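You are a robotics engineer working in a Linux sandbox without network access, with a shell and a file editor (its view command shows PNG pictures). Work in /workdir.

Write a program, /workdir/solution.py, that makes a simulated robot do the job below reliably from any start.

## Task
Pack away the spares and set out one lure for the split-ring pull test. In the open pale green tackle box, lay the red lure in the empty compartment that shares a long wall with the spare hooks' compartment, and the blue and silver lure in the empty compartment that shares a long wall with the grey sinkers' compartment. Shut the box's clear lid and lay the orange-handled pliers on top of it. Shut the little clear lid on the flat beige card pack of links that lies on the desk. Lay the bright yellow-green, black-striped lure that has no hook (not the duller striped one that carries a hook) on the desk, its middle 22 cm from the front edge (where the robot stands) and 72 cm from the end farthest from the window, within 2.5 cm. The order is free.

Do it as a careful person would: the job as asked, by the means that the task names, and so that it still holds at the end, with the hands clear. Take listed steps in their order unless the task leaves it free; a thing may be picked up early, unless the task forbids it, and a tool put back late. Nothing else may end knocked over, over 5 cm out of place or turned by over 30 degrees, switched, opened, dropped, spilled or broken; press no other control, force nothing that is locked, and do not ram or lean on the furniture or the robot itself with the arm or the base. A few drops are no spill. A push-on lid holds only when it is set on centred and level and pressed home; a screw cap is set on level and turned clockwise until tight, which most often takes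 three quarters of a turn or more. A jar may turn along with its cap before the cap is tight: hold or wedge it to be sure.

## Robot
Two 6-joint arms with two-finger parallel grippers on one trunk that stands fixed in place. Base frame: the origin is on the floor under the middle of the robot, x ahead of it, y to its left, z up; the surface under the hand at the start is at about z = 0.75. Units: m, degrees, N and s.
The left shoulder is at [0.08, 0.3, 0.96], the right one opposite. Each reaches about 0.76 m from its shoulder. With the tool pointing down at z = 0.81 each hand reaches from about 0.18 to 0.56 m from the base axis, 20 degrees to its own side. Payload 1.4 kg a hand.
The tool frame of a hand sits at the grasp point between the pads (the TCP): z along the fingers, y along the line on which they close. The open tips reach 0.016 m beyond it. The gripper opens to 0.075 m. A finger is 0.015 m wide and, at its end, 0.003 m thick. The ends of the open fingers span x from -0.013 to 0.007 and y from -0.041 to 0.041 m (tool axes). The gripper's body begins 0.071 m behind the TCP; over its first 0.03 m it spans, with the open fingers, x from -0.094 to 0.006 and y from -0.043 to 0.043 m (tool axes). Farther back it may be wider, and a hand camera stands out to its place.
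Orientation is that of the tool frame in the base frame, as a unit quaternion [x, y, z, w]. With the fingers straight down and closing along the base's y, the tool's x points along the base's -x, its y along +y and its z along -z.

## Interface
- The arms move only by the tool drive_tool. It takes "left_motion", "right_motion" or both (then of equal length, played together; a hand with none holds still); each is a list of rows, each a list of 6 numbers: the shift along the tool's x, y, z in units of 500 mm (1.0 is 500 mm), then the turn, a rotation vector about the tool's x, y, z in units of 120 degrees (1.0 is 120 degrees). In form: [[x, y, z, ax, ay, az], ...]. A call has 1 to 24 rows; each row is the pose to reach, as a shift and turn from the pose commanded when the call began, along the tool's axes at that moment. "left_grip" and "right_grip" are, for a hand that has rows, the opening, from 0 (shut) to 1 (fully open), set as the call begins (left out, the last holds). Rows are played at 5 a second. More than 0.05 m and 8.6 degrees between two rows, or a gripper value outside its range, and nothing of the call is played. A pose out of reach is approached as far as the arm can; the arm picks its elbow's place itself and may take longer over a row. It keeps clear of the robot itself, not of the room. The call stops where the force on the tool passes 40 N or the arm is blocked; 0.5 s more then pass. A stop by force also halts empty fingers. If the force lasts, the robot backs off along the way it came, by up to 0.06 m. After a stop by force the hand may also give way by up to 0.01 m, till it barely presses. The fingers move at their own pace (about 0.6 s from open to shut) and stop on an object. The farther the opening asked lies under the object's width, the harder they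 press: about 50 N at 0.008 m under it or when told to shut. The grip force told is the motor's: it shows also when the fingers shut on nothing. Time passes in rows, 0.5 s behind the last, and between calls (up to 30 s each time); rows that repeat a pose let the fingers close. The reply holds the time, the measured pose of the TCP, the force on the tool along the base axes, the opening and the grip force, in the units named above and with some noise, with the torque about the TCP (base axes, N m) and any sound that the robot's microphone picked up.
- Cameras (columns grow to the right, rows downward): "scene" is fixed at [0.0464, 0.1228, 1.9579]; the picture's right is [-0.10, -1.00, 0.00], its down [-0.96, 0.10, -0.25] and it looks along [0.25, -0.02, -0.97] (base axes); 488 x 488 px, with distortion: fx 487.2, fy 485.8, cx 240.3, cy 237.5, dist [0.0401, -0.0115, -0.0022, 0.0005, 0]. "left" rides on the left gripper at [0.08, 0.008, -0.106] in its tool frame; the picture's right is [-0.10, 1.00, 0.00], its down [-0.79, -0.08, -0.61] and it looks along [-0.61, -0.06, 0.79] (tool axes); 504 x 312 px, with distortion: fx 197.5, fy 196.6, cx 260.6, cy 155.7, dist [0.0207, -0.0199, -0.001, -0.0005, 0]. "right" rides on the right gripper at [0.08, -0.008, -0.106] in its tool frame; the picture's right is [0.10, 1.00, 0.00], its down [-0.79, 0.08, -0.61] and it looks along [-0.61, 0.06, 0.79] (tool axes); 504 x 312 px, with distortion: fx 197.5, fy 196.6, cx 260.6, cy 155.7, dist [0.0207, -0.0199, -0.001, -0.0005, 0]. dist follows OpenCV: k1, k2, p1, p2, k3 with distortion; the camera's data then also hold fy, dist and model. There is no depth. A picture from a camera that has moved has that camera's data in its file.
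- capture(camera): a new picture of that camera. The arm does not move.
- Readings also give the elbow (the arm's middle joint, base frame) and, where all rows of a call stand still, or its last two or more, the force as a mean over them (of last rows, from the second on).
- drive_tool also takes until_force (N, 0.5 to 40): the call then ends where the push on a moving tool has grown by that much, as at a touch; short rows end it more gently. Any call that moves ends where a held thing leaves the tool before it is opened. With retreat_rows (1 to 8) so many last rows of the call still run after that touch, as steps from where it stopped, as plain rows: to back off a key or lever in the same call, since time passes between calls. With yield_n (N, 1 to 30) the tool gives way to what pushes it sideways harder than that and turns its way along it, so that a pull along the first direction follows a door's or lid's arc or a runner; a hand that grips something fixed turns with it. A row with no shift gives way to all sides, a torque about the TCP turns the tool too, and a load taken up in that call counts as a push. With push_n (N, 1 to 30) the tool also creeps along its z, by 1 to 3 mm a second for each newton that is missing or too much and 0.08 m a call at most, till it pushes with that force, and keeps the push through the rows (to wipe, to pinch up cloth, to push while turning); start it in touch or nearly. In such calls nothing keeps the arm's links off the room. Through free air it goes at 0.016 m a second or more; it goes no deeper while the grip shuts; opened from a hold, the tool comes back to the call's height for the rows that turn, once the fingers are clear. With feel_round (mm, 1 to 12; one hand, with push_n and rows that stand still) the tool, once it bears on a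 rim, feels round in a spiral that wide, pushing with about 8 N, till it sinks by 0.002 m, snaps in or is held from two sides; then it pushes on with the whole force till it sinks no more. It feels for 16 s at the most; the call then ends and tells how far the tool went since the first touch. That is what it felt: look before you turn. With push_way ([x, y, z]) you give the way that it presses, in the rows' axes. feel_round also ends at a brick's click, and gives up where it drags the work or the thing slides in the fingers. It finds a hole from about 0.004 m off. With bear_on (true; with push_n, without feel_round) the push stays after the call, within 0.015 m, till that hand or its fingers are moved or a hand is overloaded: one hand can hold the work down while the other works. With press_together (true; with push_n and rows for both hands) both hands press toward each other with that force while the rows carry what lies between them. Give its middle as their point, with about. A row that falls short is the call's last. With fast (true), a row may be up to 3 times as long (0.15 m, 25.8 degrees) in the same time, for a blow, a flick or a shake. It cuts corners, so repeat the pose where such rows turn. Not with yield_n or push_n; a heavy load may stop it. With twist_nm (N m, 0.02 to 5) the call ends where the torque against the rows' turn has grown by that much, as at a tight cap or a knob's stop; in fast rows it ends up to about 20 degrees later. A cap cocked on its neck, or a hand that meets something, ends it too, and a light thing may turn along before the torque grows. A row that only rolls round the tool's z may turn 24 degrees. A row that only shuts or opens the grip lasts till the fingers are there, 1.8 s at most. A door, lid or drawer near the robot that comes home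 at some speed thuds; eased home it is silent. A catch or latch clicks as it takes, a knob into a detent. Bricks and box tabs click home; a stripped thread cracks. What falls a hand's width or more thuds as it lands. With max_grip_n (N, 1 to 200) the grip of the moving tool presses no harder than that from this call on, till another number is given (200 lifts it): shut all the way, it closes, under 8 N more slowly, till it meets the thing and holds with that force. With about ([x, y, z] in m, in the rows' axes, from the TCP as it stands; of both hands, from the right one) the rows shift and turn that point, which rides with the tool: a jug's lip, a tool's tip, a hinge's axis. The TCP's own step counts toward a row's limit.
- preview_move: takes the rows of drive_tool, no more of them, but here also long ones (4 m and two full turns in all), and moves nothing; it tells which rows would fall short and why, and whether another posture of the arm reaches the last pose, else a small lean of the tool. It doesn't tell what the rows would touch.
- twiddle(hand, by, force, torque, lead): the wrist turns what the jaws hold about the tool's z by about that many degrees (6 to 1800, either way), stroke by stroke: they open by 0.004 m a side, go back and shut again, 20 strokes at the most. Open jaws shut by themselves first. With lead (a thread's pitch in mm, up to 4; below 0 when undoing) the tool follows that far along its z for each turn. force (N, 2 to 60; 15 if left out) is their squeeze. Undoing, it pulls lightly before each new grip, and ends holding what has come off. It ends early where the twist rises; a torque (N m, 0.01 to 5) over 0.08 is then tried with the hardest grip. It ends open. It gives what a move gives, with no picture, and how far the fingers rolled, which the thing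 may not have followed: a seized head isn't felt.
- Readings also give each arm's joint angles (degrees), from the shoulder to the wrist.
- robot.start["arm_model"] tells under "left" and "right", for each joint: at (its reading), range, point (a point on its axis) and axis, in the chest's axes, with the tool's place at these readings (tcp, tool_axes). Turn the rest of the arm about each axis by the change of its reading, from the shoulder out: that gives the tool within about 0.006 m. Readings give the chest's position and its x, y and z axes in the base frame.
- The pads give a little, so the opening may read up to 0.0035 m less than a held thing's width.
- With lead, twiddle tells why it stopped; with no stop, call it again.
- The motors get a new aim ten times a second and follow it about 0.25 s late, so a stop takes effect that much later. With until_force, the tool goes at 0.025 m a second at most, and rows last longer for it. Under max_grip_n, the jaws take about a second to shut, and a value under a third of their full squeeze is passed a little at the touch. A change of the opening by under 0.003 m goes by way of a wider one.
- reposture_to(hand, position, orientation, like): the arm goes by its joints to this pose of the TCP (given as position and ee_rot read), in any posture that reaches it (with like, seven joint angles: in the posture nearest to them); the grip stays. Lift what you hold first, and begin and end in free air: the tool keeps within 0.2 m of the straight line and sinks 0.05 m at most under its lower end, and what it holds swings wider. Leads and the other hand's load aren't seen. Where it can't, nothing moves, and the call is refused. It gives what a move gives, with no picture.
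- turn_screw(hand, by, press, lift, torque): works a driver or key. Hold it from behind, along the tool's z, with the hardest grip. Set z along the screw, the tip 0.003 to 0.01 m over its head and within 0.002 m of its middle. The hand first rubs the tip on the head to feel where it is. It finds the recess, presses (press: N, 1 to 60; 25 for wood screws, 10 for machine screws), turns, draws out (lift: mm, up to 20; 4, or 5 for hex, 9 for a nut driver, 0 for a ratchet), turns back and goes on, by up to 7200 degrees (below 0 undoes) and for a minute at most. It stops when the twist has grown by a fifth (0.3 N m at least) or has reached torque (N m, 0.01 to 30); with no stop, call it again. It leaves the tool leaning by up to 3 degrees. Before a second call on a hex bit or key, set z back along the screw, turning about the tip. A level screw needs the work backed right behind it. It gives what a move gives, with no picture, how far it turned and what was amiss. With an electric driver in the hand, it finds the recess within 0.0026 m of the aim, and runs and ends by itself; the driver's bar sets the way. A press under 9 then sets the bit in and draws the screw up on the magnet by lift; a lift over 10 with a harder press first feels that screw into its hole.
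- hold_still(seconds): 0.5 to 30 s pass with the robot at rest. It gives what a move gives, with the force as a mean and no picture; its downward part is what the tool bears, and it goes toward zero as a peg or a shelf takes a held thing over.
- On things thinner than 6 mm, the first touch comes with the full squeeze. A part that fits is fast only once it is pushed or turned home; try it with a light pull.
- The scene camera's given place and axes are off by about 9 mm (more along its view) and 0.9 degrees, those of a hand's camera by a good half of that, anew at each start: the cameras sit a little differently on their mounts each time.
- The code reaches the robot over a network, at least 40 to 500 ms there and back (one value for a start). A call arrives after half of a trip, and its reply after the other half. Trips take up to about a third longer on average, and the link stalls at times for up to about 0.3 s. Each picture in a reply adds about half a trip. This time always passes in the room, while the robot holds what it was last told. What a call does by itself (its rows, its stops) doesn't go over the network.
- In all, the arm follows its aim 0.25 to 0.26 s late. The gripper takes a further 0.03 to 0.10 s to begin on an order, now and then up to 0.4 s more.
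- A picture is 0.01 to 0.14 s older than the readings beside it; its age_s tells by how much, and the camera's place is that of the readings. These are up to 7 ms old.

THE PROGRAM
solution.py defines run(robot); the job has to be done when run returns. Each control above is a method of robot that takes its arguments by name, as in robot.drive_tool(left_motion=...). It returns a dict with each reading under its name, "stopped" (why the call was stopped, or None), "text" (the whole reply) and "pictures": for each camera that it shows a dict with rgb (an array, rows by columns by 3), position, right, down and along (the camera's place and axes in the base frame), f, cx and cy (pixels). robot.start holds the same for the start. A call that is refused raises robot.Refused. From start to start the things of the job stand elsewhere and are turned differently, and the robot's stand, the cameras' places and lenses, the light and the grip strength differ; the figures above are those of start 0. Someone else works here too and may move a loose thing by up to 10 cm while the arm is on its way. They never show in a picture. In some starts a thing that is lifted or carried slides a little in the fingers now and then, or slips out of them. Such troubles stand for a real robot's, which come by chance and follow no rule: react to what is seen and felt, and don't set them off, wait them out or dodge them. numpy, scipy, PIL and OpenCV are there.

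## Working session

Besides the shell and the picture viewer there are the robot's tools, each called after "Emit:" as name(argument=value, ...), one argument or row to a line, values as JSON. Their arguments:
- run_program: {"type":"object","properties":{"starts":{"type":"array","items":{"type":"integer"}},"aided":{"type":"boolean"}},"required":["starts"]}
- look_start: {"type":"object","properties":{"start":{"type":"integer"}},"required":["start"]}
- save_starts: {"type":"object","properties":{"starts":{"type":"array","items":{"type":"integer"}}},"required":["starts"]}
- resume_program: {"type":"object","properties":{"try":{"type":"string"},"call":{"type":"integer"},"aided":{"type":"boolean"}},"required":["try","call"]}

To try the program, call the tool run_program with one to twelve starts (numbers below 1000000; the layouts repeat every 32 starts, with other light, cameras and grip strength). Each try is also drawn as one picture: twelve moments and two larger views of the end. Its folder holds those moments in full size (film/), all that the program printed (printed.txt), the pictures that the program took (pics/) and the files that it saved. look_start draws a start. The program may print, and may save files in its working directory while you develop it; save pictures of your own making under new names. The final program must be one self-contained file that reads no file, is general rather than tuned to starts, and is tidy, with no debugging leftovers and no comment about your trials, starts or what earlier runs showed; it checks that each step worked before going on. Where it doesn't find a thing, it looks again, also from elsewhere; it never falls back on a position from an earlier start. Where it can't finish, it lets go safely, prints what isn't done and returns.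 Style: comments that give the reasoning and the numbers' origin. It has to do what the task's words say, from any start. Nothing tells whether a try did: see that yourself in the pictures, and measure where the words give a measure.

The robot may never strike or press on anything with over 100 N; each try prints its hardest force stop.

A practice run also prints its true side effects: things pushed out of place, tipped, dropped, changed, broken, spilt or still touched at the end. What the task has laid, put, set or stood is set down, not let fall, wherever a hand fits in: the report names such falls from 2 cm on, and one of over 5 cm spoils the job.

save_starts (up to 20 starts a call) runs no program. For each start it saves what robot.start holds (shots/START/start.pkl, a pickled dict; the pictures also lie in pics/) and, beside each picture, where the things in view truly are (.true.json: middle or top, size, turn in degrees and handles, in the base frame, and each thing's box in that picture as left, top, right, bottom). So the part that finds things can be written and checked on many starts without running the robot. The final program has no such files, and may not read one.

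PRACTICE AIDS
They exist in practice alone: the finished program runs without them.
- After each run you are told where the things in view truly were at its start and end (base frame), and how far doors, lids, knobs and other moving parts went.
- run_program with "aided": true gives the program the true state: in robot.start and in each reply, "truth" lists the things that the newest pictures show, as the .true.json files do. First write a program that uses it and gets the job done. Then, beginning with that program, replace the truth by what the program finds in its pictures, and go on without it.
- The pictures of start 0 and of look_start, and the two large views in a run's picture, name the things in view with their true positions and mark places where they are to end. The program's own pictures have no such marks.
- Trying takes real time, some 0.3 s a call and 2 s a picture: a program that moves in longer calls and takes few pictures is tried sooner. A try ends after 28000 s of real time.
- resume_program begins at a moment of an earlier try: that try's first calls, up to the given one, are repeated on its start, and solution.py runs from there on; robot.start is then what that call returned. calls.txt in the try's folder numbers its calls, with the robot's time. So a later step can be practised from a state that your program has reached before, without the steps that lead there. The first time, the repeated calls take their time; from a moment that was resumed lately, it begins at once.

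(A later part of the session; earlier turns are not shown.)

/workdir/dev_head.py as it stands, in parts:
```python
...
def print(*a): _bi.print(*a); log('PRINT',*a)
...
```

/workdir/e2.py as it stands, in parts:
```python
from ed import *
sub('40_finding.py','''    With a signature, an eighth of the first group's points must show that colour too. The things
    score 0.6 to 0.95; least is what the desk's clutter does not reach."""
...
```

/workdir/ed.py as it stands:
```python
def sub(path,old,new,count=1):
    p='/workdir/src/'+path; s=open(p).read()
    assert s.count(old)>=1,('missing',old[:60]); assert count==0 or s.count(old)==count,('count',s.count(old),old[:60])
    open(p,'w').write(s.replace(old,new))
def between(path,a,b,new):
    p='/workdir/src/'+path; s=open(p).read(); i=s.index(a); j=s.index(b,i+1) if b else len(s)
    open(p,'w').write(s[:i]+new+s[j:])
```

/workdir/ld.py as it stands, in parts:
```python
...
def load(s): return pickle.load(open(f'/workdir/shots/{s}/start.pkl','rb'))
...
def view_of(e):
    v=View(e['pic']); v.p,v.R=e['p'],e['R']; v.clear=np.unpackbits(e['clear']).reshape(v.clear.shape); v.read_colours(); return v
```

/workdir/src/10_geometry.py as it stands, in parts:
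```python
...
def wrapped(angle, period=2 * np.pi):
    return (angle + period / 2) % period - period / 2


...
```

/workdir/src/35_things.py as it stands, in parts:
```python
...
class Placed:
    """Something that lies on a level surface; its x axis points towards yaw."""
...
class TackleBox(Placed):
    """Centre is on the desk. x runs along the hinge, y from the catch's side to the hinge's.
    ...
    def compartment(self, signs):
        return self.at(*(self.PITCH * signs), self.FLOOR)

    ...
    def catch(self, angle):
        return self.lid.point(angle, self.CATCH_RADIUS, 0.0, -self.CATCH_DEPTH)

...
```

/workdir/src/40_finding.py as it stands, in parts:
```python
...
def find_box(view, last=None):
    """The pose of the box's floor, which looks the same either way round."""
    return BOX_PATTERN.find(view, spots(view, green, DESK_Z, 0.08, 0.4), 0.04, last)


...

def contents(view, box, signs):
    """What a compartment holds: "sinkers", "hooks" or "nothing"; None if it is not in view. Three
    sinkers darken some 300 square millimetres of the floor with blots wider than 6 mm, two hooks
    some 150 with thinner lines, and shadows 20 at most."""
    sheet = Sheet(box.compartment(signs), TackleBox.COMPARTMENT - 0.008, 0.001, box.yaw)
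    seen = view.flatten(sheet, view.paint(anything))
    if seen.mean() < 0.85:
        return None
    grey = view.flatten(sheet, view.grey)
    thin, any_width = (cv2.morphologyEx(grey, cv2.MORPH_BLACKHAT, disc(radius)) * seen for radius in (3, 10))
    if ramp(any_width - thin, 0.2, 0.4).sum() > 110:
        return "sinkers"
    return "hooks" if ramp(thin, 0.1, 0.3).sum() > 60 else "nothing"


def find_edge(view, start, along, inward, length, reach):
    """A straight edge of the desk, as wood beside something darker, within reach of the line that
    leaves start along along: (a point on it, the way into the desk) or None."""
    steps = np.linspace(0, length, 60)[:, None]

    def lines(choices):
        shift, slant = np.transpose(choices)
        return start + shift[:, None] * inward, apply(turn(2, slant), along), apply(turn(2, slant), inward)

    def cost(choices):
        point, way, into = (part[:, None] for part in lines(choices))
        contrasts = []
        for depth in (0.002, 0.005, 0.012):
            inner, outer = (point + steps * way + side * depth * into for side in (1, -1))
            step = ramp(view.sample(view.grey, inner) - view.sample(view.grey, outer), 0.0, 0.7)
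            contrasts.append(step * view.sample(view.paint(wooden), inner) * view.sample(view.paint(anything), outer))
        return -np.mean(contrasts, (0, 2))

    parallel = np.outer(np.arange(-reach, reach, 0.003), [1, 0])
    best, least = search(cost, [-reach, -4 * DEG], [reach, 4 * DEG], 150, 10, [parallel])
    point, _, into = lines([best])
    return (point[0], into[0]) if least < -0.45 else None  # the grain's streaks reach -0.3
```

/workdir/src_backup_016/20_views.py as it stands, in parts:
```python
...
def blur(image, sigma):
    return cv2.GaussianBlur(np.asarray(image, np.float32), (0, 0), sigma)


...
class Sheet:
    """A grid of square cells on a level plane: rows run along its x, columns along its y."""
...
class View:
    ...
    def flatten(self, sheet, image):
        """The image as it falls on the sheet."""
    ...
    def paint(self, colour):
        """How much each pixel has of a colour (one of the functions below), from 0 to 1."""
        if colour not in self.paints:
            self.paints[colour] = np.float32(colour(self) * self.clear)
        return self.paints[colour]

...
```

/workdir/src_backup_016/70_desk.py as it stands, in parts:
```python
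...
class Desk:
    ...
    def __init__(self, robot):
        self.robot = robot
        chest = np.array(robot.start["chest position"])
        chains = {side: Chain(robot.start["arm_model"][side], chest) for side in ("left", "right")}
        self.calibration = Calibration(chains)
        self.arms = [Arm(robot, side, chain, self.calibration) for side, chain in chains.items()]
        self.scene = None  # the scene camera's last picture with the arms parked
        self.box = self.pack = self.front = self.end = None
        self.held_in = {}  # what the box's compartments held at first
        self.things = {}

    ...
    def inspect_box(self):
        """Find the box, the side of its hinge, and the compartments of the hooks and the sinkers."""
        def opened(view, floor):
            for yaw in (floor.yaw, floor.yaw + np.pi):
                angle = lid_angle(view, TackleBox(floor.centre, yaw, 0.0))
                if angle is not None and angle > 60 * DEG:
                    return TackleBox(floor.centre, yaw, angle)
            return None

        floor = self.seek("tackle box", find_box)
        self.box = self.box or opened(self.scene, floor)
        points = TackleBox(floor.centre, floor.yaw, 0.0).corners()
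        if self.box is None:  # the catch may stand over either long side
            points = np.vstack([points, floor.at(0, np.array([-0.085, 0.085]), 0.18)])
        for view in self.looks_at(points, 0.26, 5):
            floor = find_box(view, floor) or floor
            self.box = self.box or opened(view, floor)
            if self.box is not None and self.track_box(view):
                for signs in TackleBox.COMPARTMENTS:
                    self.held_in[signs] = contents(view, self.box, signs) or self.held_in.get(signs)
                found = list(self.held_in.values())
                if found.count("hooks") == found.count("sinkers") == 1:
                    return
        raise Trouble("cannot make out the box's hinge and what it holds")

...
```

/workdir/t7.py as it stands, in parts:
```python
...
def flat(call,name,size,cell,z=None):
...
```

```bash
cd /workdir && cat src/80_job.py
```

```text
# ---------------------------------------------------------------------------------------------
# The job
# ---------------------------------------------------------------------------------------------

LURE_FROM_FRONT, LURE_FROM_END = 0.22, 0.72
LURE_WITHIN = 0.013  # half of the task's 2.5 cm; the other half is left for errors of measuring
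ATTEMPTS = 5


class Job(Desk):
    """Each step does nothing if it is done already, and raises Trouble if it has not worked. So any
    surprise is met in one way: back off, see afresh where things lie, and do the step again."""

    def __init__(self, robot):
        super().__init__(robot)
        self.muddled = False
        self.missed = None  # where a thing was last looked for in vain
        self.laid = set()  # the kinds that a hand has set down, and not taken since

    def attempt(self, step):
        for _ in range(ATTEMPTS):
            try:
                if self.muddled:
                    self.recover()
                step()
                return True
            except Trouble as trouble:
                print(f"Trouble: {trouble}.")
                self.muddled = True
        return False

    def recover(self):
        for arm in self.arms:
            arm.back_off()
            if arm.hold is not None:
                self.set_aside(arm)
        if self.scene is not None:
            self.things.clear()
            self.survey()
        self.muddled = False

    def sighting(self, name, expected, seen):
        """The thing as a close look has shown it. Glare or the arm itself may hide it from there:
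        if it is missed a second time, after a survey has found it unmoved, that place holds."""
        if seen is None:
            missed, self.missed = self.missed, expected
            if missed is None or not missed.lies_as(expected, 0.008, 5 * DEG):
                raise Trouble(f"cannot see the {name} in the place expected")
        return seen or expected

    # Taking and laying

    def best_grasp(self, thing, site):
        """(cost, arm, grasp) for moving the thing to the site in one go."""
        blocks = self.blocks(thing.kind, self.box.compartment_at(thing.centre))
        best = np.inf, None, None
        for arm in self.arms_for(thing.centre, site.centre):
            cost, grasp = plan_grasp(arm.chain, thing, blocks, site)
            if cost < best[0]:
                best = cost, arm, grasp
            if cost < EASY:
                break
        return best

    def plan_move(self, thing, site):
        """(arm, grasp, stop): where no one grasp serves, the thing goes by way of a free stop."""
        cost, arm, grasp = self.best_grasp(thing, site)
        if cost > DOABLE:
            self.survey()
            for stop in itertools.islice(self.free_sites(thing.kind, (thing.centre + site.centre) / 2), 16):
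                first = self.best_grasp(thing, stop)
                there = Thing(thing.kind, stop.at(-thing.kind.middle, 0, thing.kind.thickness / 2), stop.yaw)
                if first[0] < DOABLE and self.best_grasp(there, site)[0] < DOABLE - 0.5:
                    return *first[1:], stop
        if cost > HOPELESS:
            raise Trouble(f"no hand can bring the {thing.kind.name} to its place")
        return arm, grasp, None

    def take(self, arm, kind, grasp):
        """Pick the thing up. It is looked at twice on the way down; if it no longer lies as the
        grasp was planned for, the answer is False."""
        planned = self.things[kind]
        self.make_way_for(arm)
        arm.grip = grasp[0] / FULL_OPENING
        arm.travel(grasp_stroke(arm.chain, planned, *grasp).hover, self.blocks())
        trim = None
        for heights, shift in (([0.025], 0.015), ([0.01, 0.0], 0.008)):
            thing = self.things[kind] = self.sighting(kind.name, planned, self.spot(arm.look(), kind))
            if not thing.lies_as(planned, shift, 15 * DEG):
                arm.back_off()
                return False
            planned = thing
            # A fingertip that comes down on the thing stays 11 mm or more too high.
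            trim = arm.descend(grasp_stroke(arm.chain, thing, *grasp), heights, 0.008, trim)
        # Under 8 N the jaws shut slowly, and do not roll a rounded lure onto its edge.
        arm.set_jaws(0.0, max_grip_n=7)
        if thing.grip_x > 0:  # that has shut the open pliers, to be taken afresh where they balance
            arm.set_jaws(0.0, max_grip_n=15)
            arm.set_jaws(grasp[0])
            arm.back_off()
            self.spot(arm.look(), kind)
            return False
        arm.set_jaws(0.0, max_grip_n=kind.squeeze)
        if not THINNEST < arm.opening < kind.width + 0.012:
            arm.set_jaws(grasp[0])
            raise Trouble(f"the jaws did not close on the {kind.name}")
        arm.hold = Hold(self.things.pop(kind), *arm.pose, arm.opening)
        self.laid.discard(kind)
        arm.back_off()
        return True

    def lay(self, arm, site_now, leeway=0.014):
        """Lay the held thing on the site that site_now gives, which moves with the box. A load may
        hang 10 mm lower than reckoned and touch that much sooner; a wall is met 33 mm too soon."""
        kind = arm.hold.kind
        for _ in range(3):
            site = site_now()
            cost, laying = plan_laying(arm.chain, arm.hold, site)
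            if cost > HOPELESS:
                raise Trouble(f"there is no room to lay the {kind.name} as it is held")
            arm.travel(laying_stroke(arm.chain, arm.hold, site, *laying).hover, self.blocks(), self.front)
            view = arm.look()
            if self.box.compartment_at(site.centre):
                self.sighting("box", self.box, self.track_box(view) or self.track_box(self.glance()))
            if site_now().lies_as(site, 0.008, 4 * DEG):
                break
        else:
            raise Trouble("the box does not stay put")
        stroke = laying_stroke(arm.chain, arm.hold, site_now(), *laying)
        arm.descend(stroke, [0.035, 0.015, 0.0], leeway)
        self.let_go(arm)
        self.spot(arm.look(), kind)

    def let_go(self, arm):
        hold, arm.hold = arm.hold, None
        p, R = arm.pose
        along = R @ hold.axes[:, 0]
        self.things[hold.kind] = Thing(hold.kind, p + R @ hold.centre, np.arctan2(along[1], along[0]))
        arm.set_jaws(arm.opening + RELEASE + 0.002)  # the pads had given by 2 mm
        self.laid.add(hold.kind)
        arm.back_off()

    def set_aside(self, arm):
        """Lay what the hand holds on the nearest free site that it can reach. On bare wood, only a
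        thing that has tilted in the fingers touches early, and going on down sets it level."""
        for site in itertools.islice(self.free_sites(arm.hold.kind, arm.pose[0]), 16):
            if plan_laying(arm.chain, arm.hold, site)[0] < DOABLE:
                return self.lay(arm, lambda: site, leeway=0.035)
        raise Trouble(f"there is no free place for the {arm.hold.kind.name}")

    def bring(self, kind, site_now, is_there):
        """Move the thing until it is seen to be there. What has slipped and merely fallen there is
        laid afresh, if a hand fits in."""
        for _ in range(5):
            thing = self.thing(kind)
            if is_there(thing) and (kind in self.laid or self.best_grasp(thing, site_now())[0] > DOABLE):
                return
            arm, grasp, stop = self.plan_move(thing, site_now())
            if kind in self.things and self.take(arm, kind, grasp):
                self.lay(arm, site_now if stop is None else lambda: stop)
                if kind not in self.things:
                    self.survey()
        raise Trouble(f"the {kind.name} has not come to lie in its place")

    # Lids

    def swing(self, track, owner, end, overlap):
        """Swing the lid of the box or the pack to the angle end with a fingertip: (arm, Push).
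        track finds the lid's owner anew in a picture. overlap is how far the fingertip reaches over
        the lid's edge at first and at last; the plan holds if the lid is off by half of that."""
        for _ in range(3):
            plans = [(*plan_push(arm.chain, owner.lid, end, overlap, [owner.body()]), arm)
                     for arm in self.arms_for(owner.centre)]
            _, push, arm = min(plans + [(2 * HOPELESS, None, None)], key=lambda plan: plan[0])
            if push is None:
                raise Trouble("no hand can reach the lid")
            self.make_way_for(arm)
            arm.set_jaws(0.0)
            arm.travel(push.q[0], self.blocks())
            planned, owner = owner, self.sighting("lid", owner, track(arm.look()) or track(self.glance()))
            if (owner.lies_as(planned, overlap[0] / 2, 4 * DEG)
                    and abs(owner.lid.angle - planned.lid.angle) < 6 * DEG):
                arm.way_back = push.p[0], push.R[0]
                arm.follow(push.q[1:], 0.05)
                return arm, push
        raise Trouble("the lid does not stay put")

    def shut(self, track, owner, overlap):
        """Swing the lid down and press it home; the answer is whether it was heard to come home.
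        The arm is soft: aiming 14 and 28 mm under the lid presses with some 7 and 14 N."""
        before = sum(arm.sounds for arm in self.arms)
        arm, push = self.swing(track, owner, 0.0, overlap)
        p, R = push.p[-1], push.R[-1]
        arm.way_back = p + 0.04 * UP, R
        for depth in (0.014, 0.028):
            sounds = arm.sounds
            arm.glide(p - depth * UP, R, 0.03)
            if arm.sounds > sounds:
                break
        # A fingertip on a shut lid is within 4 mm of p. Beside the pack's lid it would be 10 mm
        # lower, and with a lure under the box's lid 11 mm higher.
        if abs(p[2] - arm.pose[0][2]) > 0.007:
            raise Trouble("the lid did not go home")
        arm.back_off()
        return sum(arm.sounds for arm in self.arms) > before

    # The steps

    def get_bearings(self):
        if self.scene is None:
            self.calibrate()
            self.survey()
        self.inspect_box()
        self.find_edges()

    def pack_lure(self, kind, neighbour):
        # The compartments' long walls run along the box's x, so such neighbours differ in y.
        x, y = next(signs for signs, held in self.held_in.items() if held == neighbour)
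        signs = x, -y

        def site(box=None):
            box = box or self.box
            return Site(box.compartment(signs), box.yaw, (0.008, 0.015), 35 * DEG, box.blocks(signs))

        def is_there(lure):
            ends = lure.at(kind.stations[[0, -1]], 0) - self.box.compartment(signs)
            return np.all(np.abs(ends @ self.box.axes)[:, :2] < TackleBox.COMPARTMENT / 2 + 0.004)

        lure = self.thing(kind)
        if is_there(lure) and (kind in self.laid or self.box.is_shut()):
            return
        if self.box.is_shut():
            raise Trouble("the box's lid has fallen shut")
        # An upright lid crowds the hand. It is opened wider if that helps, but stays 6 degrees
        # (13 mm at the finger) short of its stop, where the box would slide.
        wide = TackleBox(self.box.centre, self.box.yaw, TackleBox.LID_STOP - 6 * DEG)
        if self.box.lid.angle < wide.lid.angle - 6 * DEG:
            cost = self.best_grasp(lure, site())[0]
            if cost > EASY and self.best_grasp(lure, site(wide))[0] < cost - 0.4:
                arm, _ = self.swing(self.track_box, self.box, wide.lid.angle, (0.022, 0.022))
                self.box.lid.angle = wide.lid.angle
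                arm.back_off()
        self.bring(kind, site, is_there)

    def pack_red_lure(self):
        self.pack_lure(RED, "hooks")

    def pack_blue_lure(self):
        self.pack_lure(BLUE, "sinkers")

    def shut_box(self):
        # With the arms parked, the scene camera shows whether both lures are still in.
        if not self.box.is_shut():
            self.survey()
            self.pack_red_lure()
            self.pack_blue_lure()
            self.see_lid()
        self.shut(self.track_box, self.box, (0.018, 0.022))
        self.box.lid.angle = 0.0
        self.see_lid()
        if not self.box.is_shut():
            raise Trouble("the box's lid is still open")

    def lay_pliers(self):
        def site():
            return Site(self.box.at(0, 0, TackleBox.LID_TOP), self.box.yaw, (0.012, 0.015), 50 * DEG, [])

        # With their middle 40 mm or more from the lid's edges, the pliers cannot tip off.
        self.bring(PLIERS, site, lambda pliers: np.all(
            np.abs(self.box.local(pliers.middle())[:2]) < TackleBox.SIZE[:2] / 2 - 0.04))

    def shut_pack(self):
        # Its lid is too clear to be seen, so a push that brings no snap is made once more.
        for _ in range(2):
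            self.pack = self.pack or self.seek("pack of links", find_pack)
            if not any(self.track_pack(view) for view in self.looks_at(self.pack.corners(), 0.2)):
                self.pack = None
                raise Trouble("the pack of links is not where it was")
            if self.shut(self.track_pack, self.pack, (0.012, 0.01)):
                break
        self.pack.lid.angle = 0.0

    def set_out_lure(self):
        goal = self.point_at(LURE_FROM_FRONT, LURE_FROM_END)
        yaw = self.thing(LIME).yaw
        self.bring(LIME, lambda: Site(goal, yaw, (0.002, 0.002), 45 * DEG, self.blocks(LIME)),
                   lambda lure: np.hypot(*(lure.middle() - goal)[:2]) < LURE_WITHIN)

    def check_again(self):
        """With the hands clear, see that the two things that lie in the open are still in place."""
        self.survey()
        self.lay_pliers()
        self.set_out_lure()

    def clear_hands(self):
        """Leave the hands empty and away from the things. What could not be set aside is lowered
        till it touches, where it is."""
        self.muddled = False
        for arm in self.arms:
            arm.back_off()
            if arm.hold is not None:
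                arm.way_back = p, R = arm.pose
                with contextlib.suppress(Trouble):
                    arm.glide(np.r_[p[:2], DESK_Z], R, 0.025, until_force=8)
                if arm.hold is not None:
                    self.let_go(arm)
        self.make_way_for(None)


def run(robot):
    job = Job(robot)
    # Each step with its words and the steps that it needs. The yellow-green lure comes last, as the
    # pliers may lie on its place.
    steps = [(job.pack_red_lure, "lay the red lure beside the hooks", []),
             (job.pack_blue_lure, "lay the blue and silver lure beside the sinkers", []),
             (job.shut_box, "shut the box", [job.pack_red_lure, job.pack_blue_lure]),
             (job.lay_pliers, "lay the pliers on its lid", [job.shut_box]),
             (job.shut_pack, "shut the pack of links", []),
             (job.set_out_lure, "set out the yellow-green lure", [])]
    done = []
    if job.attempt(job.get_bearings):
        for step, _, needs in steps:
            if all(need in done for need in needs) and job.attempt(step):
                done.append(step)
        if len(done) == len(steps) and not job.attempt(job.check_again):
            print("Not sure that the pliers and the yellow-green lure are still in place.")
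    if job.muddled:
        job.attempt(job.recover)
    for _ in range(ATTEMPTS):
        with contextlib.suppress(Trouble):
            job.clear_hands()
            break
    for step, words, _ in steps:
        if step not in done:
            print(f"Not done: {words}.")
```

```bash
cd /workdir && cat > t25.py <<'E'
from ld import *
from PIL import Image
rows=pickle.load(open('v/flat.pkl','rb'))
print(len(rows))
sel=[r for r in rows if 'start61' in r[0]][:4]+[r for r in rows if r[2]==0][:40:10]+[r for r in rows if r[2]==1.4][:40:10]
ims=[cv2.resize(r[5],None,fx=1.6,fy=1.6) for r in sel]
Image.fromarray(np.vstack([np.hstack(ims[:6]),np.hstack(ims[6:12])])).save('v/a.png')
E
OMP_NUM_THREADS=1 python t25.py
```

```text
169
```

View /workdir/v/a.png

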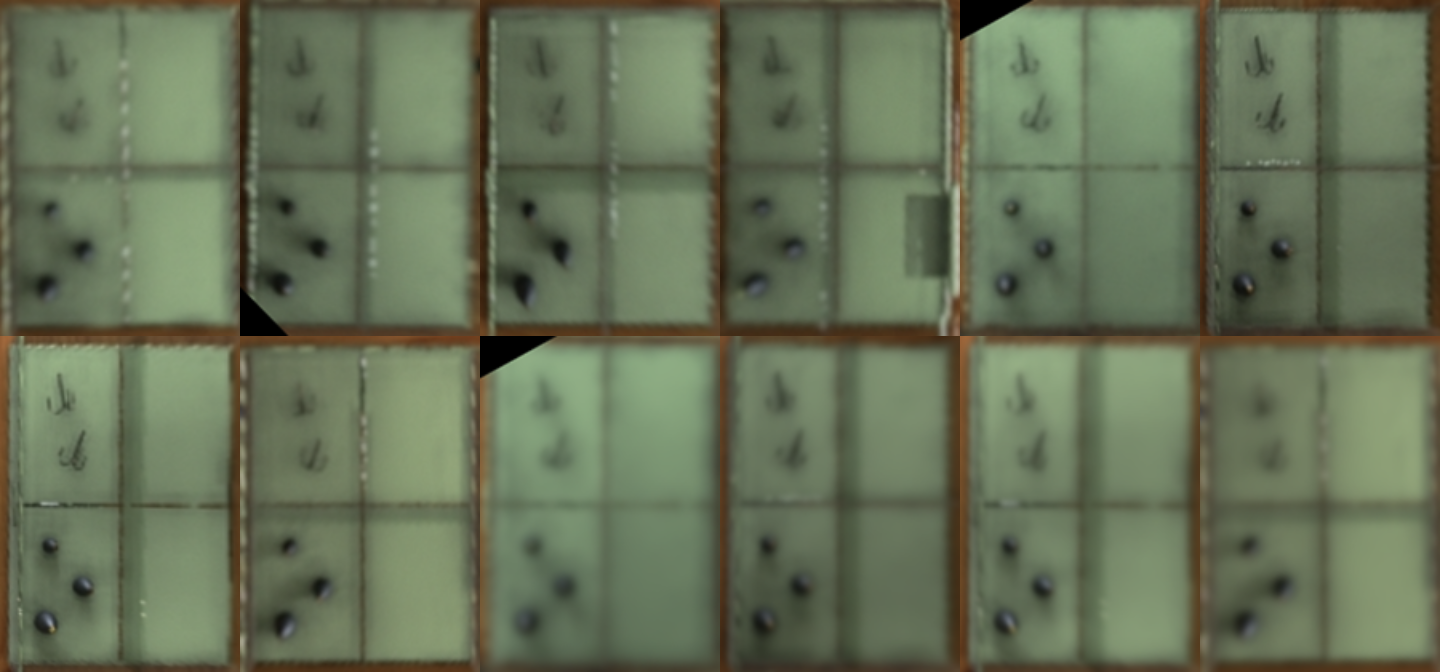

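```bash
cd /workdir && cat > t26.py <<'E'
from ld import *
rows=pickle.load(open('v/flat.pkl','rb'))
def meas(grey,seen,sig,L):
    g=blur(grey,sig)
    around=np.minimum(*(cv2.morphologyEx(g,cv2.MORPH_CLOSE,np.ones(s,np.uint8)) for s in ((L,1),(1,L))))
    return (around-g)*seen
for sig,L,floor in ((2,31,0.0),(2,31,0.02),(3,35,0.01),(1.5,31,0.03)):
  print('==',sig,L,floor)
  for bs in (0,0.8,1.4,'61'):
    out=[];pk=[]
    for r in rows:
        if bs=='61':
            if 'start61' not in r[0]: continue
        elif r[2]!=bs or 'start61' in r[0]: continue
        vals=[];pks=[]
        for sx,sy in TackleBox.COMPARTMENTS:
            cx,cy=105+49*sx,75+34*sy
            sl=(slice(cx-43,cx+43),slice(cy-28,cy+28))
            g,s=r[3][sl],r[4][sl]
            if s.mean()<0.85: vals.append(np.nan); pks.append(np.nan); continue
            g=np.where(s>0.99,g,np.median(g[s>0.99]))
            d=meas(g,s,sig,L)
            vals.append(np.maximum(d-floor,0).sum()); pks.append(d.max())
        out.append(vals);pk.append(pks)
    o=np.array(out); pk=np.array(pk)
    f=lambda a:np.nanpercentile(a,[0,5,50,95,100]).round(2)
    print(bs,'hooks',f(o[:,0]),'sink',f(o[:,1]),'empty',f(o[:,2:]),'ratio',f(o[:,1]/o[:,0]),'h/e',f(o[:,0]/np.nanmax(o[:,2:],1).clip(0.1)), 'nan',np.isnan(o).sum(0))
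    print('    peak hooks',f(pk[:,0]),'sink',f(pk[:,1]),'empty',f(pk[:,2:]),'ratio',f(pk[:,1]/pk[:,0]))
E
OMP_NUM_THREADS=1 python t26.py 2>&1 | grep -v Warn
```

```text
== 2 31 0.0
0 hooks [ 79.88 101.27 134.42 168.93 198.4 ] sink [147.53 183.38 261.84 364.95 494.46] empty [ 4.13  6.38 12.78 28.23 39.57] ratio [0.94 1.19 1.96 3.01 3.71] h/e [ 2.69  3.41  9.11 16.15 26.65] nan [0 0 2 1]
    peak hooks [0.24 0.31 0.41 0.59 0.65] sink [0.47 0.57 0.88 1.16 1.28] empty [0.01 0.03 0.07 0.15 0.18] ratio [0.96 1.44 1.97 3.47 5.01]
0.8 hooks [ 75.75  95.18 125.01 159.72 193.92] sink [134.82 163.59 241.91 341.   469.15] empty [ 3.58  5.97 12.17 27.25 30.53] ratio [0.85 1.13 1.9  2.99 3.7 ] h/e [ 2.92  3.42  8.96 16.18 25.96] nan [0 0 2 1]
    peak hooks [0.2  0.27 0.37 0.51 0.53] sink [0.39 0.48 0.81 1.07 1.25] empty [0.01 0.03 0.07 0.14 0.18] ratio [0.95 1.4  2.   3.59 5.33]
1.4 hooks [ 69.03  84.51 115.75 149.52 186.02] sink [114.68 139.55 220.54 309.49 427.47] empty [ 3.15  5.86 12.21 23.72 31.26] ratio [0.78 1.05 1.86 2.96 3.62] h/e [ 2.4   3.5   8.67 16.26 25.16] nan [0 0 2 1]
    peak hooks [0.18 0.22 0.32 0.43 0.45] sink [0.31 0.39 0.69 0.91 1.18] empty [0.01 0.03 0.07 0.12 0.16] ratio [0.95 1.24 1.98 3.72 5.76]
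61 hooks [ 92.51  93.05 132.6  156.56 165.  ] sink [134.46 140.76 180.12 366.48 399.89] empty [ 9.2   9.58 16.64 25.07 25.96] ratio [0.81 0.91 1.91 2.86 3.02] h/e [ 3.63  4.08  5.66 12.22 13.06] nan [0 0 0 0]
    peak hooks [0.26 0.27 0.35 0.4  0.42] sink [0.41 0.45 0.65 1.11 1.14] empty [0.03 0.03 0.09 0.17 0.18] ratio [0.99 1.12 2.13 3.54 3.69]
== 2 31 0.02
0 hooks [ 54.41  72.23 104.82 138.58 162.27] sink [123.36 150.62 231.68 330.27 457.89] empty [ 0.    0.17  2.86  9.77 20.92] ratio [0.95 1.3  2.18 3.82 4.83] h/e [   3.5     5.45   26.27  304.87 1182.56] nan [0 0 2 1]
    peak hooks [0.24 0.31 0.41 0.59 0.65] sink [0.47 0.57 0.88 1.16 1.28] empty [0.01 0.03 0.07 0.15 0.18] ratio [0.96 1.44 1.97 3.47 5.01]
0.8 hooks [ 50.22  64.78  98.41 126.59 158.14] sink [110.67 132.15 213.48 306.57 432.77] empty [ 0.    0.15  2.59  9.27 16.17] ratio [0.84 1.23 2.15 3.87 4.92] h/e [   3.52    5.84   25.18  221.53 1076.62] nan [0 0 2 1]
    peak hooks [0.2  0.27 0.37 0.51 0.53] sink [0.39 0.48 0.81 1.07 1.25] empty [0.01 0.03 0.07 0.14 0.18] ratio [0.95 1.4  2.   3.59 5.33]
1.4 hooks [ 43.6   55.07  89.08 118.13 150.44] sink [ 91.24 109.9  191.19 274.89 391.17] empty [ 0.    0.19  2.57  8.78 16.88] ratio [0.75 1.13 2.09 3.88 4.99] h/e [  2.68   6.28  22.82 149.68 977.98] nan [0 0 2 1]
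    peak hooks [0.18 0.22 0.32 0.43 0.45] sink [0.31 0.39 0.69 0.91 1.18] empty [0.01 0.03 0.07 0.12 0.16] ratio [0.95 1.24 1.98 3.72 5.76]
61 hooks [ 65.5   65.69  98.44 123.91 131.31] sink [107.76 112.18 147.86 334.29 366.9 ] empty [ 0.5   0.57  4.63 10.83 11.75] ratio [0.82 0.92 2.26 3.54 3.73] h/e [  5.57   6.36  13.28 136.63 174.75] nan [0 0 0 0]
    peak hooks [0.26 0.27 0.35 0.4  0.42] sink [0.41 0.45 0.65 1.11 1.14] empty [0.03 0.03 0.09 0.17 0.18] ratio [0.99 1.12 2.13 3.54 3.69]
== 3 35 0.01
0 hooks [ 62.14  71.5  109.7  148.89 184.8 ] sink [134.39 158.29 230.29 327.06 444.11] empty [ 0.    0.79  5.43 16.73 21.67] ratio [0.88 1.22 2.11 3.57 4.22] h/e [  3.1    3.67  16.27  55.45 379.14] nan [0 0 2 1]
    peak hooks [0.19 0.24 0.32 0.45 0.46] sink [0.36 0.46 0.69 0.97 1.14] empty [0.01 0.02 0.06 0.13 0.15] ratio [1.05 1.41 1.98 3.95 5.07]
0.8 hooks [ 56.41  65.74 100.94 142.31 180.14] sink [123.8  143.69 213.31 307.1  421.9 ] empty [ 0.    0.81  5.31 15.75 23.78] ratio [0.84 1.17 2.08 3.64 3.97] h/e [  2.37   4.03  15.36  51.11 354.55] nan [0 0 2 1]
    peak hooks [0.17 0.22 0.3  0.39 0.41] sink [0.31 0.41 0.65 0.88 1.1 ] empty [0.01 0.02 0.06 0.13 0.16] ratio [1.06 1.34 1.98 3.82 5.18]
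1.4 hooks [ 47.4   57.48  92.52 131.51 172.15] sink [110.69 124.65 190.02 281.17 385.89] empty [ 0.    1.02  5.45 14.36 22.97] ratio [0.8  1.11 2.   3.59 3.85] h/e [  2.06   4.22  13.13  44.21 258.59] nan [0 0 2 1]
    peak hooks [0.15 0.19 0.27 0.35 0.37] sink [0.28 0.36 0.57 0.76 1.01] empty [0.01 0.03 0.06 0.11 0.16] ratio [1.09 1.29 1.94 3.47 5.35]
61 hooks [ 66.63  66.84 103.35 133.94 141.43] sink [138.86 140.26 155.11 340.66 372.01] empty [ 2.1   2.77  8.77 17.67 25.28] ratio [0.98 1.06 2.33 3.44 3.6 ] h/e [ 2.64  3.76  9.01 26.69 28.73] nan [0 0 0 0]
    peak hooks [0.22 0.23 0.29 0.35 0.36] sink [0.43 0.43 0.52 0.94 0.97] empty [0.03 0.03 0.07 0.14 0.2 ] ratio [1.2  1.25 2.17 3.63 3.85]
== 1.5 31 0.03
0 hooks [ 52.05  68.56 101.2  134.07 156.04] sink [126.36 156.42 236.98 332.35 467.94] empty [ 0.    0.03  1.75  8.76 22.6 ] ratio [1.04 1.43 2.29 3.97 5.09] h/e [   3.18    7.02   38.03  649.31 1160.02] nan [0 0 2 1]
    peak hooks [0.28 0.36 0.49 0.72 0.8 ] sink [0.56 0.65 1.01 1.25 1.35] empty [0.02 0.04 0.09 0.17 0.2 ] ratio [0.99 1.33 1.91 3.13 4.54]
0.8 hooks [ 46.04  61.28  93.83 122.18 151.42] sink [111.22 134.63 216.23 305.08 440.69] empty [ 0.    0.03  1.52  8.26 13.73] ratio [0.9  1.33 2.27 4.13 5.36] h/e [   4.06    7.31   35.22  636.34 1043.94] nan [0 0 2 1]
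    peak hooks [0.22 0.3  0.42 0.59 0.63] sink [0.45 0.53 0.91 1.15 1.29] empty [0.01 0.04 0.08 0.16 0.19] ratio [0.93 1.4  1.95 3.43 4.93]
1.4 hooks [ 37.9   50.31  84.57 111.46 142.88] sink [ 90.02 107.23 191.59 272.98 396.21] empty [ 0.    0.06  1.39  6.95 13.58] ratio [0.76 1.21 2.23 4.35 5.73] h/e [  2.98   7.4   31.1  440.26 939.22] nan [0 0 2 1]
    peak hooks [0.19 0.24 0.35 0.48 0.5 ] sink [0.33 0.42 0.77 0.99 1.24] empty [0.01 0.04 0.08 0.14 0.17] ratio [0.92 1.28 1.98 3.8  5.51]
61 hooks [ 61.84  61.85  92.94 117.58 124.66] sink [104.01 108.37 152.89 338.56 370.84] empty [ 0.01  0.05  3.52 10.28 11.08] ratio [0.83 0.94 2.47 3.79 3.99] h/e [   5.58    6.45   16.56  733.8  1010.51] nan [0 0 0 0]
    peak hooks [0.28 0.3  0.39 0.45 0.47] sink [0.47 0.51 0.74 1.21 1.23] empty [0.03 0.03 0.1  0.2  0.21] ratio [0.99 1.15 2.17 3.49 3.58]
```

```bash
cd /workdir && cat > t27.py <<'E'
from ld import *
rows=pickle.load(open('v/flat.pkl','rb'))
def meas(grey,seen,sig,L):
    g=blur(grey,sig)
    around=np.minimum(*(cv2.morphologyEx(g,cv2.MORPH_CLOSE,np.ones(s,np.uint8)) for s in ((L,1),(1,L))))
    return (around-g)*seen
def chan(r,name):
    R,G,B=np.moveaxis(np.log(r[5].astype(np.float32)+6),-1,0)
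    return {'g':G,'yel':G-B,'green':G-(R+B)/2,'gr':G-R,'g+':G+ (G-B),'g++':G+2*(G-(R+B)/2)}[name]
for name,floor in (('g',0.03),('yel',0.03),('green',0.03),('green',0.05),('gr',0.03),('g+',0.04),('g++',0.05)):
  print('==',name,floor)
  for bs in (0,1.4,'61'):
    out=[];pk=[]
    for r in rows:
        if bs=='61':
            if 'start61' not in r[0]: continue
        elif r[2]!=bs or 'start61' in r[0]: continue
        vals=[];pks=[]
        for sx,sy in TackleBox.COMPARTMENTS:
            cx,cy=105+49*sx,75+34*sy
            sl=(slice(cx-43,cx+43),slice(cy-28,cy+28))
            g,s=chan(r,name)[sl],r[4][sl]
            if s.mean()<0.85: vals.append(np.nan); pks.append(np.nan); continue
            g=np.where(s>0.99,g,np.median(g[s>0.99]))
            d=meas(g,s,2,31)
            vals.append(np.maximum(d-floor,0).sum()); pks.append(d.max())
        out.append(vals);pk.append(pks)
    o=np.array(out); pk=np.array(pk)
    f=lambda a:np.nanpercentile(a,[0,5,50,95,100]).round(2)
    print(bs,'hooks',f(o[:,0]),'sink',f(o[:,1]),'empty',f(o[:,2:]),'ratio',f(o[:,1]/o[:,0].clip(.1)))
E
OMP_NUM_THREADS=1 python t27.py 2>&1 | grep -v Warn
```

```text
== g 0.03
0 hooks [ 47.15  67.07 100.65 133.91 157.11] sink [121.75 148.65 233.   329.65 467.38] empty [ 0.    0.01  1.5   6.91 15.03] ratio [0.95 1.36 2.32 4.23 5.49]
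1.4 hooks [ 35.11  51.14  84.04 113.73 144.42] sink [ 87.89 106.37 189.88 275.17 395.72] empty [ 0.    0.02  1.33  5.97 12.58] ratio [0.76 1.2  2.21 4.36 6.03]
61 hooks [ 59.08  60.01  94.18 119.42 126.8 ] sink [106.52 109.38 141.55 337.89 371.85] empty [0.   0.04 3.17 8.03 9.04] ratio [0.84 0.94 2.4  3.74 3.95]
== yel 0.03
0 hooks [0.   0.   0.   0.15 0.82] sink [ 4.04 11.29 29.73 45.57 57.73] empty [0.   0.   0.   1.99 4.08] ratio [  4.95  97.59 295.58 436.22 568.99]
1.4 hooks [0.   0.   0.   0.02 0.59] sink [ 2.66  9.45 25.61 41.43 51.35] empty [0.   0.   0.   0.58 1.95] ratio [  4.5   94.5  256.09 414.29 513.51]
61 hooks [0.   0.   0.   0.22 0.22] sink [11.06 16.34 32.32 48.15 48.55] empty [0.   0.   0.   1.46 2.24] ratio [110.62 140.64 286.41 327.   328.63]
== green 0.03
0 hooks [0.   0.   0.   0.46 0.98] sink [ 2.39  5.74 13.12 21.11 25.51] empty [0.   0.   0.   0.71 1.73] ratio [  2.43  15.45 124.78 211.12 255.1 ]
1.4 hooks [0.   0.   0.   0.11 0.65] sink [ 0.96  4.03 11.73 17.91 20.56] empty [0.   0.   0.   0.04 1.03] ratio [  1.49  31.5  117.29 179.12 205.6 ]
61 hooks [0.   0.   0.03 0.12 0.14] sink [ 5.21  7.06 13.62 19.05 19.37] empty [0.   0.   0.   0.28 0.48] ratio [ 52.14  65.55 135.5  190.46 193.72]
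== green 0.05
0 hooks [0.   0.   0.   0.   0.08] sink [ 0.52  2.45  7.84 13.55 16.9 ] empty [0.   0.   0.   0.02 0.49] ratio [  5.2   24.55  78.38 135.5  169.01]
1.4 hooks [0. 0. 0. 0. 0.] sink [ 0.03  1.22  6.06 10.75 12.65] empty [0.   0.   0.   0.   0.38] ratio [  0.26  12.17  60.58 107.47 126.47]
61 hooks [0. 0. 0. 0. 0.] sink [ 2.52  3.59  7.59 11.28 11.61] empty [0. 0. 0. 0. 0.] ratio [ 25.18  35.93  75.89 112.78 116.05]
== gr 0.03
0 hooks [0.   0.   0.   1.38 1.92] sink [0.02 0.95 4.72 8.68 9.67] empty [0.   0.   0.   0.01 0.28] ratio [ 0.01  1.44 34.97 82.72 96.66]
1.4 hooks [0.   0.   0.   0.63 1.12] sink [0.   0.07 3.01 6.2  6.97] empty [0.   0.   0.   0.   0.24] ratio [ 0.    0.57 24.05 61.95 69.75]
61 hooks [0.   0.   0.1  0.74 0.83] sink [0.51 0.54 2.37 3.38 3.71] empty [0. 0. 0. 0. 0.] ratio [ 2.59  2.75  7.27 25.27 25.95]
== g+ 0.04
0 hooks [ 38.68  61.6   96.26 128.69 150.59] sink [156.04 182.65 266.81 358.55 459.32] empty [ 0.    0.    0.99  4.65 10.1 ] ratio [1.28 1.81 2.68 4.76 6.97]
1.4 hooks [ 26.4   47.5   81.38 110.96 137.9 ] sink [116.08 138.13 221.6  311.62 390.16] empty [0.   0.   0.76 4.42 6.95] ratio [1.05 1.7  2.7  4.93 8.37]
61 hooks [ 51.22  53.5   89.78 117.74 125.11] sink [111.68 120.55 176.43 362.23 405.32] empty [0.   0.02 2.52 5.68 6.72] ratio [0.89 1.08 3.35 4.22 4.51]
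== g++ 0.05
0 hooks [ 32.63  57.08  93.22 126.45 149.99] sink [146.47 180.35 261.61 362.67 467.72] empty [0.   0.   0.43 3.8  5.79] ratio [1.28 1.88 2.78 4.73 8.  ]
1.4 hooks [ 20.04  42.44  78.25 111.08 136.08] sink [108.56 136.5  217.51 315.83 393.5 ] empty [0.   0.   0.4  3.65 6.4 ] ratio [ 1.06  1.76  2.85  5.15 10.57]
61 hooks [ 48.56  51.4   87.16 116.92 124.48] sink [115.64 122.19 171.31 360.82 404.69] empty [0.   0.   1.33 4.5  5.37] ratio [0.93 1.12 3.24 4.17 4.45]
```

```bash
cd /workdir && cat > e5.py <<'E'
from ed import *
between('40_finding.py','def contents(view, box, signs):','def find_edge(','''def find_spares(view, box):
    """The compartments of the "hooks" and the "sinkers", or None. Both make dark blots on the
    floor, 35 or more in sum against 20 at most in an empty compartment. The thin hooks leave it
    green; the sinkers, 10 mm and more of bluish grey, take its yellow away."""
    def blots(image, signs):
        """How far the image falls under its surroundings, summed over the square millimetres. Blur
        spreads a blot but keeps its sum. What is over 31 mm long is a wall's shadow or the catch."""
        sheet = Sheet(box.compartment(signs), TackleBox.COMPARTMENT - 0.008, 0.001, box.yaw)
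        seen = view.flatten(sheet, view.paint(anything)) > 0.99
        if seen.mean() < 0.85:
            return 0.0
        flat = view.flatten(sheet, image)
        flat = blur(np.where(seen, flat, np.median(flat[seen])), 2)
        around = [cv2.morphologyEx(flat, cv2.MORPH_CLOSE, np.ones(line, np.uint8)) for line in ((31, 1), (1, 31))]
        return np.maximum(np.minimum(*around) - flat - 0.03, 0).sum()  # 0.03 is above the grain

    filled = sorted((blots(view.yellow, signs), signs) for signs in box.COMPARTMENTS if blots(view.grey, signs) > 28)
    if len(filled) != 2 or filled[1][0] < 2 * filled[0][0] + 1:
        return None
    return {"hooks": filled[0][1], "sinkers": filled[1][1]}


''')
sub('70_desk.py','''        self.held_in = {}  # what the box's compartments held at first
''','''        self.spares = None  # the compartments of the hooks and the sinkers
''')
sub('70_desk.py','''                for signs in TackleBox.COMPARTMENTS:
                    self.held_in[signs] = contents(view, self.box, signs) or self.held_in.get(signs)
                found = list(self.held_in.values())
                if found.count("hooks") == found.count("sinkers") == 1:
                    return
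''','''                self.spares = find_spares(view, self.box)
                if self.spares is not None:
                    return
''')
sub('80_job.py','''        x, y = next(signs for signs, held in self.held_in.items() if held == neighbour)
''','''        x, y = self.spares[neighbour]
''')
E
python e5.py && grep -n "held_in\|contents(" src/*.py dev_head.py; cat > t28.py <<'E'
from ld import *
import collections
D=pickle.load(open('v/contents.pkl','rb'))
rng=np.random.default_rng(0)
C=collections.defaultdict(collections.Counter)
for d,e,c,yaw,ang in D:
    for sig,noise in ((0,0),(1.4,0),(0,5),(1.0,5)):
        e2=dict(e); e2['pic']=dict(e['pic']); im=e['pic']['rgb']
        if sig: im=cv2.GaussianBlur(im,(0,0),sig)
        if noise: im=np.clip(im+rng.normal(0,noise,im.shape),0,255).astype(np.uint8)
        e2['pic']['rgb']=im
        v=view_of(e2); fl=find_box(v,Placed(c,yaw))
        if fl is None: C[sig,noise]['nobox']+=1; continue
        box=TackleBox(fl.centre,yaw+wrapped(fl.yaw-yaw,np.pi),ang)
        r=find_spares(v,box); C[sig,noise][str(r)]+=1
        if r is None: print(d,e['call'],sig,noise)
for k,v in C.items(): print(k,dict(v))
E
OMP_NUM_THREADS=1 python t28.py
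```

```text
dev_head.py:64:after(Desk,'inspect_box',lambda r,self:log('held',self.held_in))
(0, 0) {"{'hooks': (-1, -1), 'sinkers': (1, -1)}": 61}
(1.4, 0) {"{'hooks': (-1, -1), 'sinkers': (1, -1)}": 61}
(0, 5) {"{'hooks': (-1, -1), 'sinkers': (1, -1)}": 61}
(1.0, 5) {"{'hooks': (-1, -1), 'sinkers': (1, -1)}": 61}
```

```bash
cd /workdir && sed -i "s/self.held_in/self.spares/" dev_head.py && cat > e6.py <<'E'
from ed import *
sub('40_finding.py','''    """The compartments of the "hooks" and the "sinkers", or None. Both make dark blots on the
    floor, 35 or more in sum against 20 at most in an empty compartment. The thin hooks leave it
    green; the sinkers, 10 mm and more of bluish grey, take its yellow away."""''','''    """The compartments of the "hooks" and the "sinkers", or None. Both make dark blots on the
    floor, which sum to 35 or more, against 20 at most in an empty compartment. The hooks are too
    thin to change the floor's hue, while the bluish grey sinkers make blots in its yellow too."""''')
E
python e6.py && ./build.sh final && cp solution.py final_024.py && awk 'length>120' solution.py | head; cat src/60_arm.py
```

```text
2070 solution.py
# ---------------------------------------------------------------------------------------------
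# Moving an arm
# ---------------------------------------------------------------------------------------------

THINNEST = 0.006  # jaws shut closer than this hold nothing: a lure on its edge is 11 mm thick
RAISED = np.r_[UP, 0, 0, 0]  # as a trim of the command


class Arm:
    """One arm. p, R and q are its true pose and posture as the calibration has them; aim is the
    pose last commanded, from which drive_tool counts its rows."""

    def __init__(self, robot, side, chain, calibration):
        self.robot, self.side, self.chain, self.calibration = robot, side, chain, calibration
        self.sign = 1 if side == "left" else -1
        self.read(robot.start)
        self.aim = self.read_pose
        self.grip = 1.0
        self.parking = chain.inverse(np.array([0.2, self.sign * 0.58, 1.0]),
                                     tool_axes(self.sign * 63 * DEG, 15 * DEG))[0]
        self.hold = None
        self.way_back = None  # the pose from which it came down to its work
        self.sounds = 0  # how many of its calls brought a click or a thud

    def read(self, reply):
        self.readings = np.radians(reply[self.side + "_joint angles"])[Chain.JOINTS]
        self.read_pose = (np.array(reply[self.side + "_position"], float),
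                          Rotation.from_quat(reply[self.side + "_ee_rot"]).as_matrix())
        self.opening = reply[self.side + "_opening"]

    @property
    def pose(self):
        return self.calibration.corrected(self.side, self.readings, *self.read_pose)

    @property
    def q(self):
        return self.readings + self.calibration.joint_error(self.side, self.readings)

    def spheres(self):
        hand = hand_spheres(max(self.opening, self.grip * FULL_OPENING), 0.012)
        return hand if self.hold is None else np.vstack([hand, self.hold.spheres()])

    def drive(self, poses, **options):
        """One call of drive_tool through these commanded poses."""
        p, R = self.aim
        rows = [[*map(float, R.T @ (to_p - p) / 0.5), *map(float, rotvec(R.T @ to_R) / (120 * DEG))]
                for to_p, to_R in poses]
        try:
            reply = self.robot.drive_tool(**{self.side + "_motion": rows, self.side + "_grip": self.grip}, **options)
        except self.robot.Refused as refusal:
            raise Trouble(f"a move of the {self.side} arm was refused: {refusal}")
        self.read(reply)
        if reply["stopped"] and self.hold is not None:  # after a slip, the jaws need a second to shut
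            self.read(self.robot.hold_still(seconds=1.5))
        self.aim = self.read_pose if reply["stopped"] else poses[-1]
        self.sounds += "click" in reply["text"] or "thud" in reply["text"]
        if self.hold is not None and self.opening < THINNEST:
            name, self.hold = self.hold.kind.name, None
            raise Trouble(f"the {name} slipped out of the fingers")
        if reply["stopped"]:
            raise Trouble(f"the {self.side} arm was stopped: {reply['stopped']}")

    def follow(self, postures, speed, trim=np.zeros(6), **options):
        """Go through true postures at up to this speed, easing in and out. The command is off by
        trim (shift and turn, base axes; one for all the postures or one for each)."""
        p, R = self.calibration.command(self.side, np.asarray(postures))
        p = np.vstack([self.aim[0], p + trim[..., :3]])
        R = np.concatenate([self.aim[1][None], rot(trim[..., 3:]) @ R])
        turns = rotvec(R[1:] @ transposed(R[:-1]))
        # Rows are played at 5 a second and may be 8.6 degrees apart.
        rows = np.r_[0, np.cumsum(np.maximum(np.linalg.norm(np.diff(p, axis=0), axis=1) / (speed / 5),
                                             np.linalg.norm(turns, axis=1) / (8 * DEG)) + 1e-6)]
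        calls = int(np.ceil(rows[-1] / 20))
        share = rows[-1] / calls
        pace = np.ones(int(np.ceil(share)) + 2)
        pace[[0, -1]] = 0.5
        for call in range(calls):
            along = np.interp(share * (call + np.cumsum(pace) / pace.sum()), rows, np.arange(len(rows)))
            index = np.minimum(along.astype(int), len(turns) - 1)
            poses = [(p[i] + part * (p[i + 1] - p[i]), rot(part * turns[i]) @ R[i])
                     for i, part in zip(index, along - index)]
            self.drive(poses + poses[-1:] * (call == calls - 1), **options)

    def glide(self, p, R, speed=0.08, trim=np.zeros(6), **options):
        """Go straight to a true pose."""
        from_p, from_R = self.pose
        steps = int(np.ceil(np.linalg.norm(p - from_p) / 0.02 + 0.01))
        share = np.arange(1, steps + 1)[:, None] / steps
        postures, _ = self.chain.inverse(from_p + share * (p - from_p),
                                         rot(share * rotvec(R @ from_R.T)) @ from_R, self.q)
        self.follow(postures, speed, trim, **options)

    def miss(self, p, R):
        now_p, now_R = self.pose
        return np.r_[p - now_p, rotvec(R @ now_R.T)]

    def travel(self, posture, blocks, edge=None):
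        """Go to a posture by find_route's way, more slowly with a load."""
        route = find_route(self.chain, self.q, posture, self.spheres(), blocks, edge)[1:]
        # What the hand hangs below its aim now, it would hang below the route; so the aim stays
        # that much higher till the last quarter.
        sag = max(self.aim[0][2] - self.read_pose[0][2], 0)
        trims = np.outer(np.minimum(np.linspace(4, 0, len(route)), 1), sag * RAISED)
        self.follow(route, 0.2 if self.hold is None else 0.12, trims)
        self.way_back = None
        miss = self.miss(*self.chain.forward(posture)[:2])
        if np.linalg.norm(miss[:3]) > 0.04:
            raise Trouble(f"the {self.side} arm fell short of its pose")
        # The robot does not tell its aim, and after a stop that is only known roughly. Drawing it
        # a third of the way to where the hand came to rest mends that, and the arm's sag too.
        (p, R), (read_p, read_R) = self.aim, self.read_pose
        self.aim = p + (read_p - p) / 3, rot(rotvec(read_R @ R.T) / 3) @ R

    def park(self, blocks):
        """Go beside the trunk, out of the other arm's way and the scene camera's."""
        if np.linalg.norm(self.q - self.parking) > 10 * DEG:
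            self.travel(self.parking, blocks)

    def descend(self, stroke, heights, leeway, trim=None):
        """Go down the stroke by stages. Friction holds the joints back by the same amount as long
        as they keep their way (some 5 mm), so what one stage misses by is added to the next one's
        command. A hand that still stays higher by over leeway has come down on something."""
        self.way_back = stroke.p + HOVER * stroke.rise, stroke.R
        for height in heights:
            p = stroke.p + height * stroke.rise
            self.glide(p, stroke.R, 0.05, np.zeros(6) if trim is None else trim)
            miss = self.miss(p, stroke.R)
            if -miss[2] > leeway + 0.005 * (trim is None):
                raise Trouble(f"the {self.side} hand met something on its way down")
            trim = miss if trim is None else trim + miss
        return trim

    def back_off(self):
        """Go back the way it came. On its way up the hand trails by some 8 mm, and by 18 mm under
        the weight of the pliers."""
        if self.way_back is not None:
            pose, self.way_back = self.way_back, None
            self.glide(*pose, 0.05, RAISED * (0.018 if self.hold and self.hold.kind is PLIERS else 0.008))

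    def set_jaws(self, opening, **options):
        self.grip = float(np.clip(opening / FULL_OPENING, 0, 1))
        self.drive([self.aim] * 3, **options)

    def look(self):
        """A picture from the hand's camera with its true pose and the hand masked out."""
        view = View(self.robot.capture(camera=self.side)["pictures"][self.side])
        p, R = self.read_pose
        view.mount = R.T @ (view.p - p), R.T @ view.R  # as read, in the tool's frame
        read = view.p, view.R
        view.p, view.R = self.calibration.mounted(self.side, *view.mount)
        for side in (-1, 1):
            for z in ([TIP_Z, -0.012], [-0.012, -0.056, -0.075]):
                view.hide(finger_corners(self.opening, side, z).reshape(-1, 3), 10)
        view.hide(np.array([(x, y, -0.061) for x in (-0.1, 0.01) for y in (-0.065, 0.065)]
                           + [(-0.02, y, -0.12) for y in (-0.065, 0.065)]), 8)
        if self.hold is not None:
            view.hide(self.hold.corners(), 10)
        view.p, view.R = read
        view.read_colours()
        view.fitted = self.calibration.locate(self.side, self.readings, view)
        return view

    def hide_in(self, view):
        """Mark as hidden what the arm covers in the scene camera's picture."""
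        centres, radii = arm_spheres(self.chain, self.q, self.spheres())
        joints = self.chain.forward(self.q)[2]
        links = np.linspace(joints[1:3], joints[2:4], 10).reshape(-1, 3)  # upper arm and forearm
        centres, radii = np.vstack([centres, links]), np.r_[radii, np.full(len(links), 0.045)]
        sizes = (radii + 0.012) * view.K[0, 0] / np.linalg.norm(centres - view.p, axis=1)
        for (u, v), size in zip(view.project(centres), sizes):
            cv2.circle(view.clear, (int(u), int(v)), int(size), 0, -1)
```

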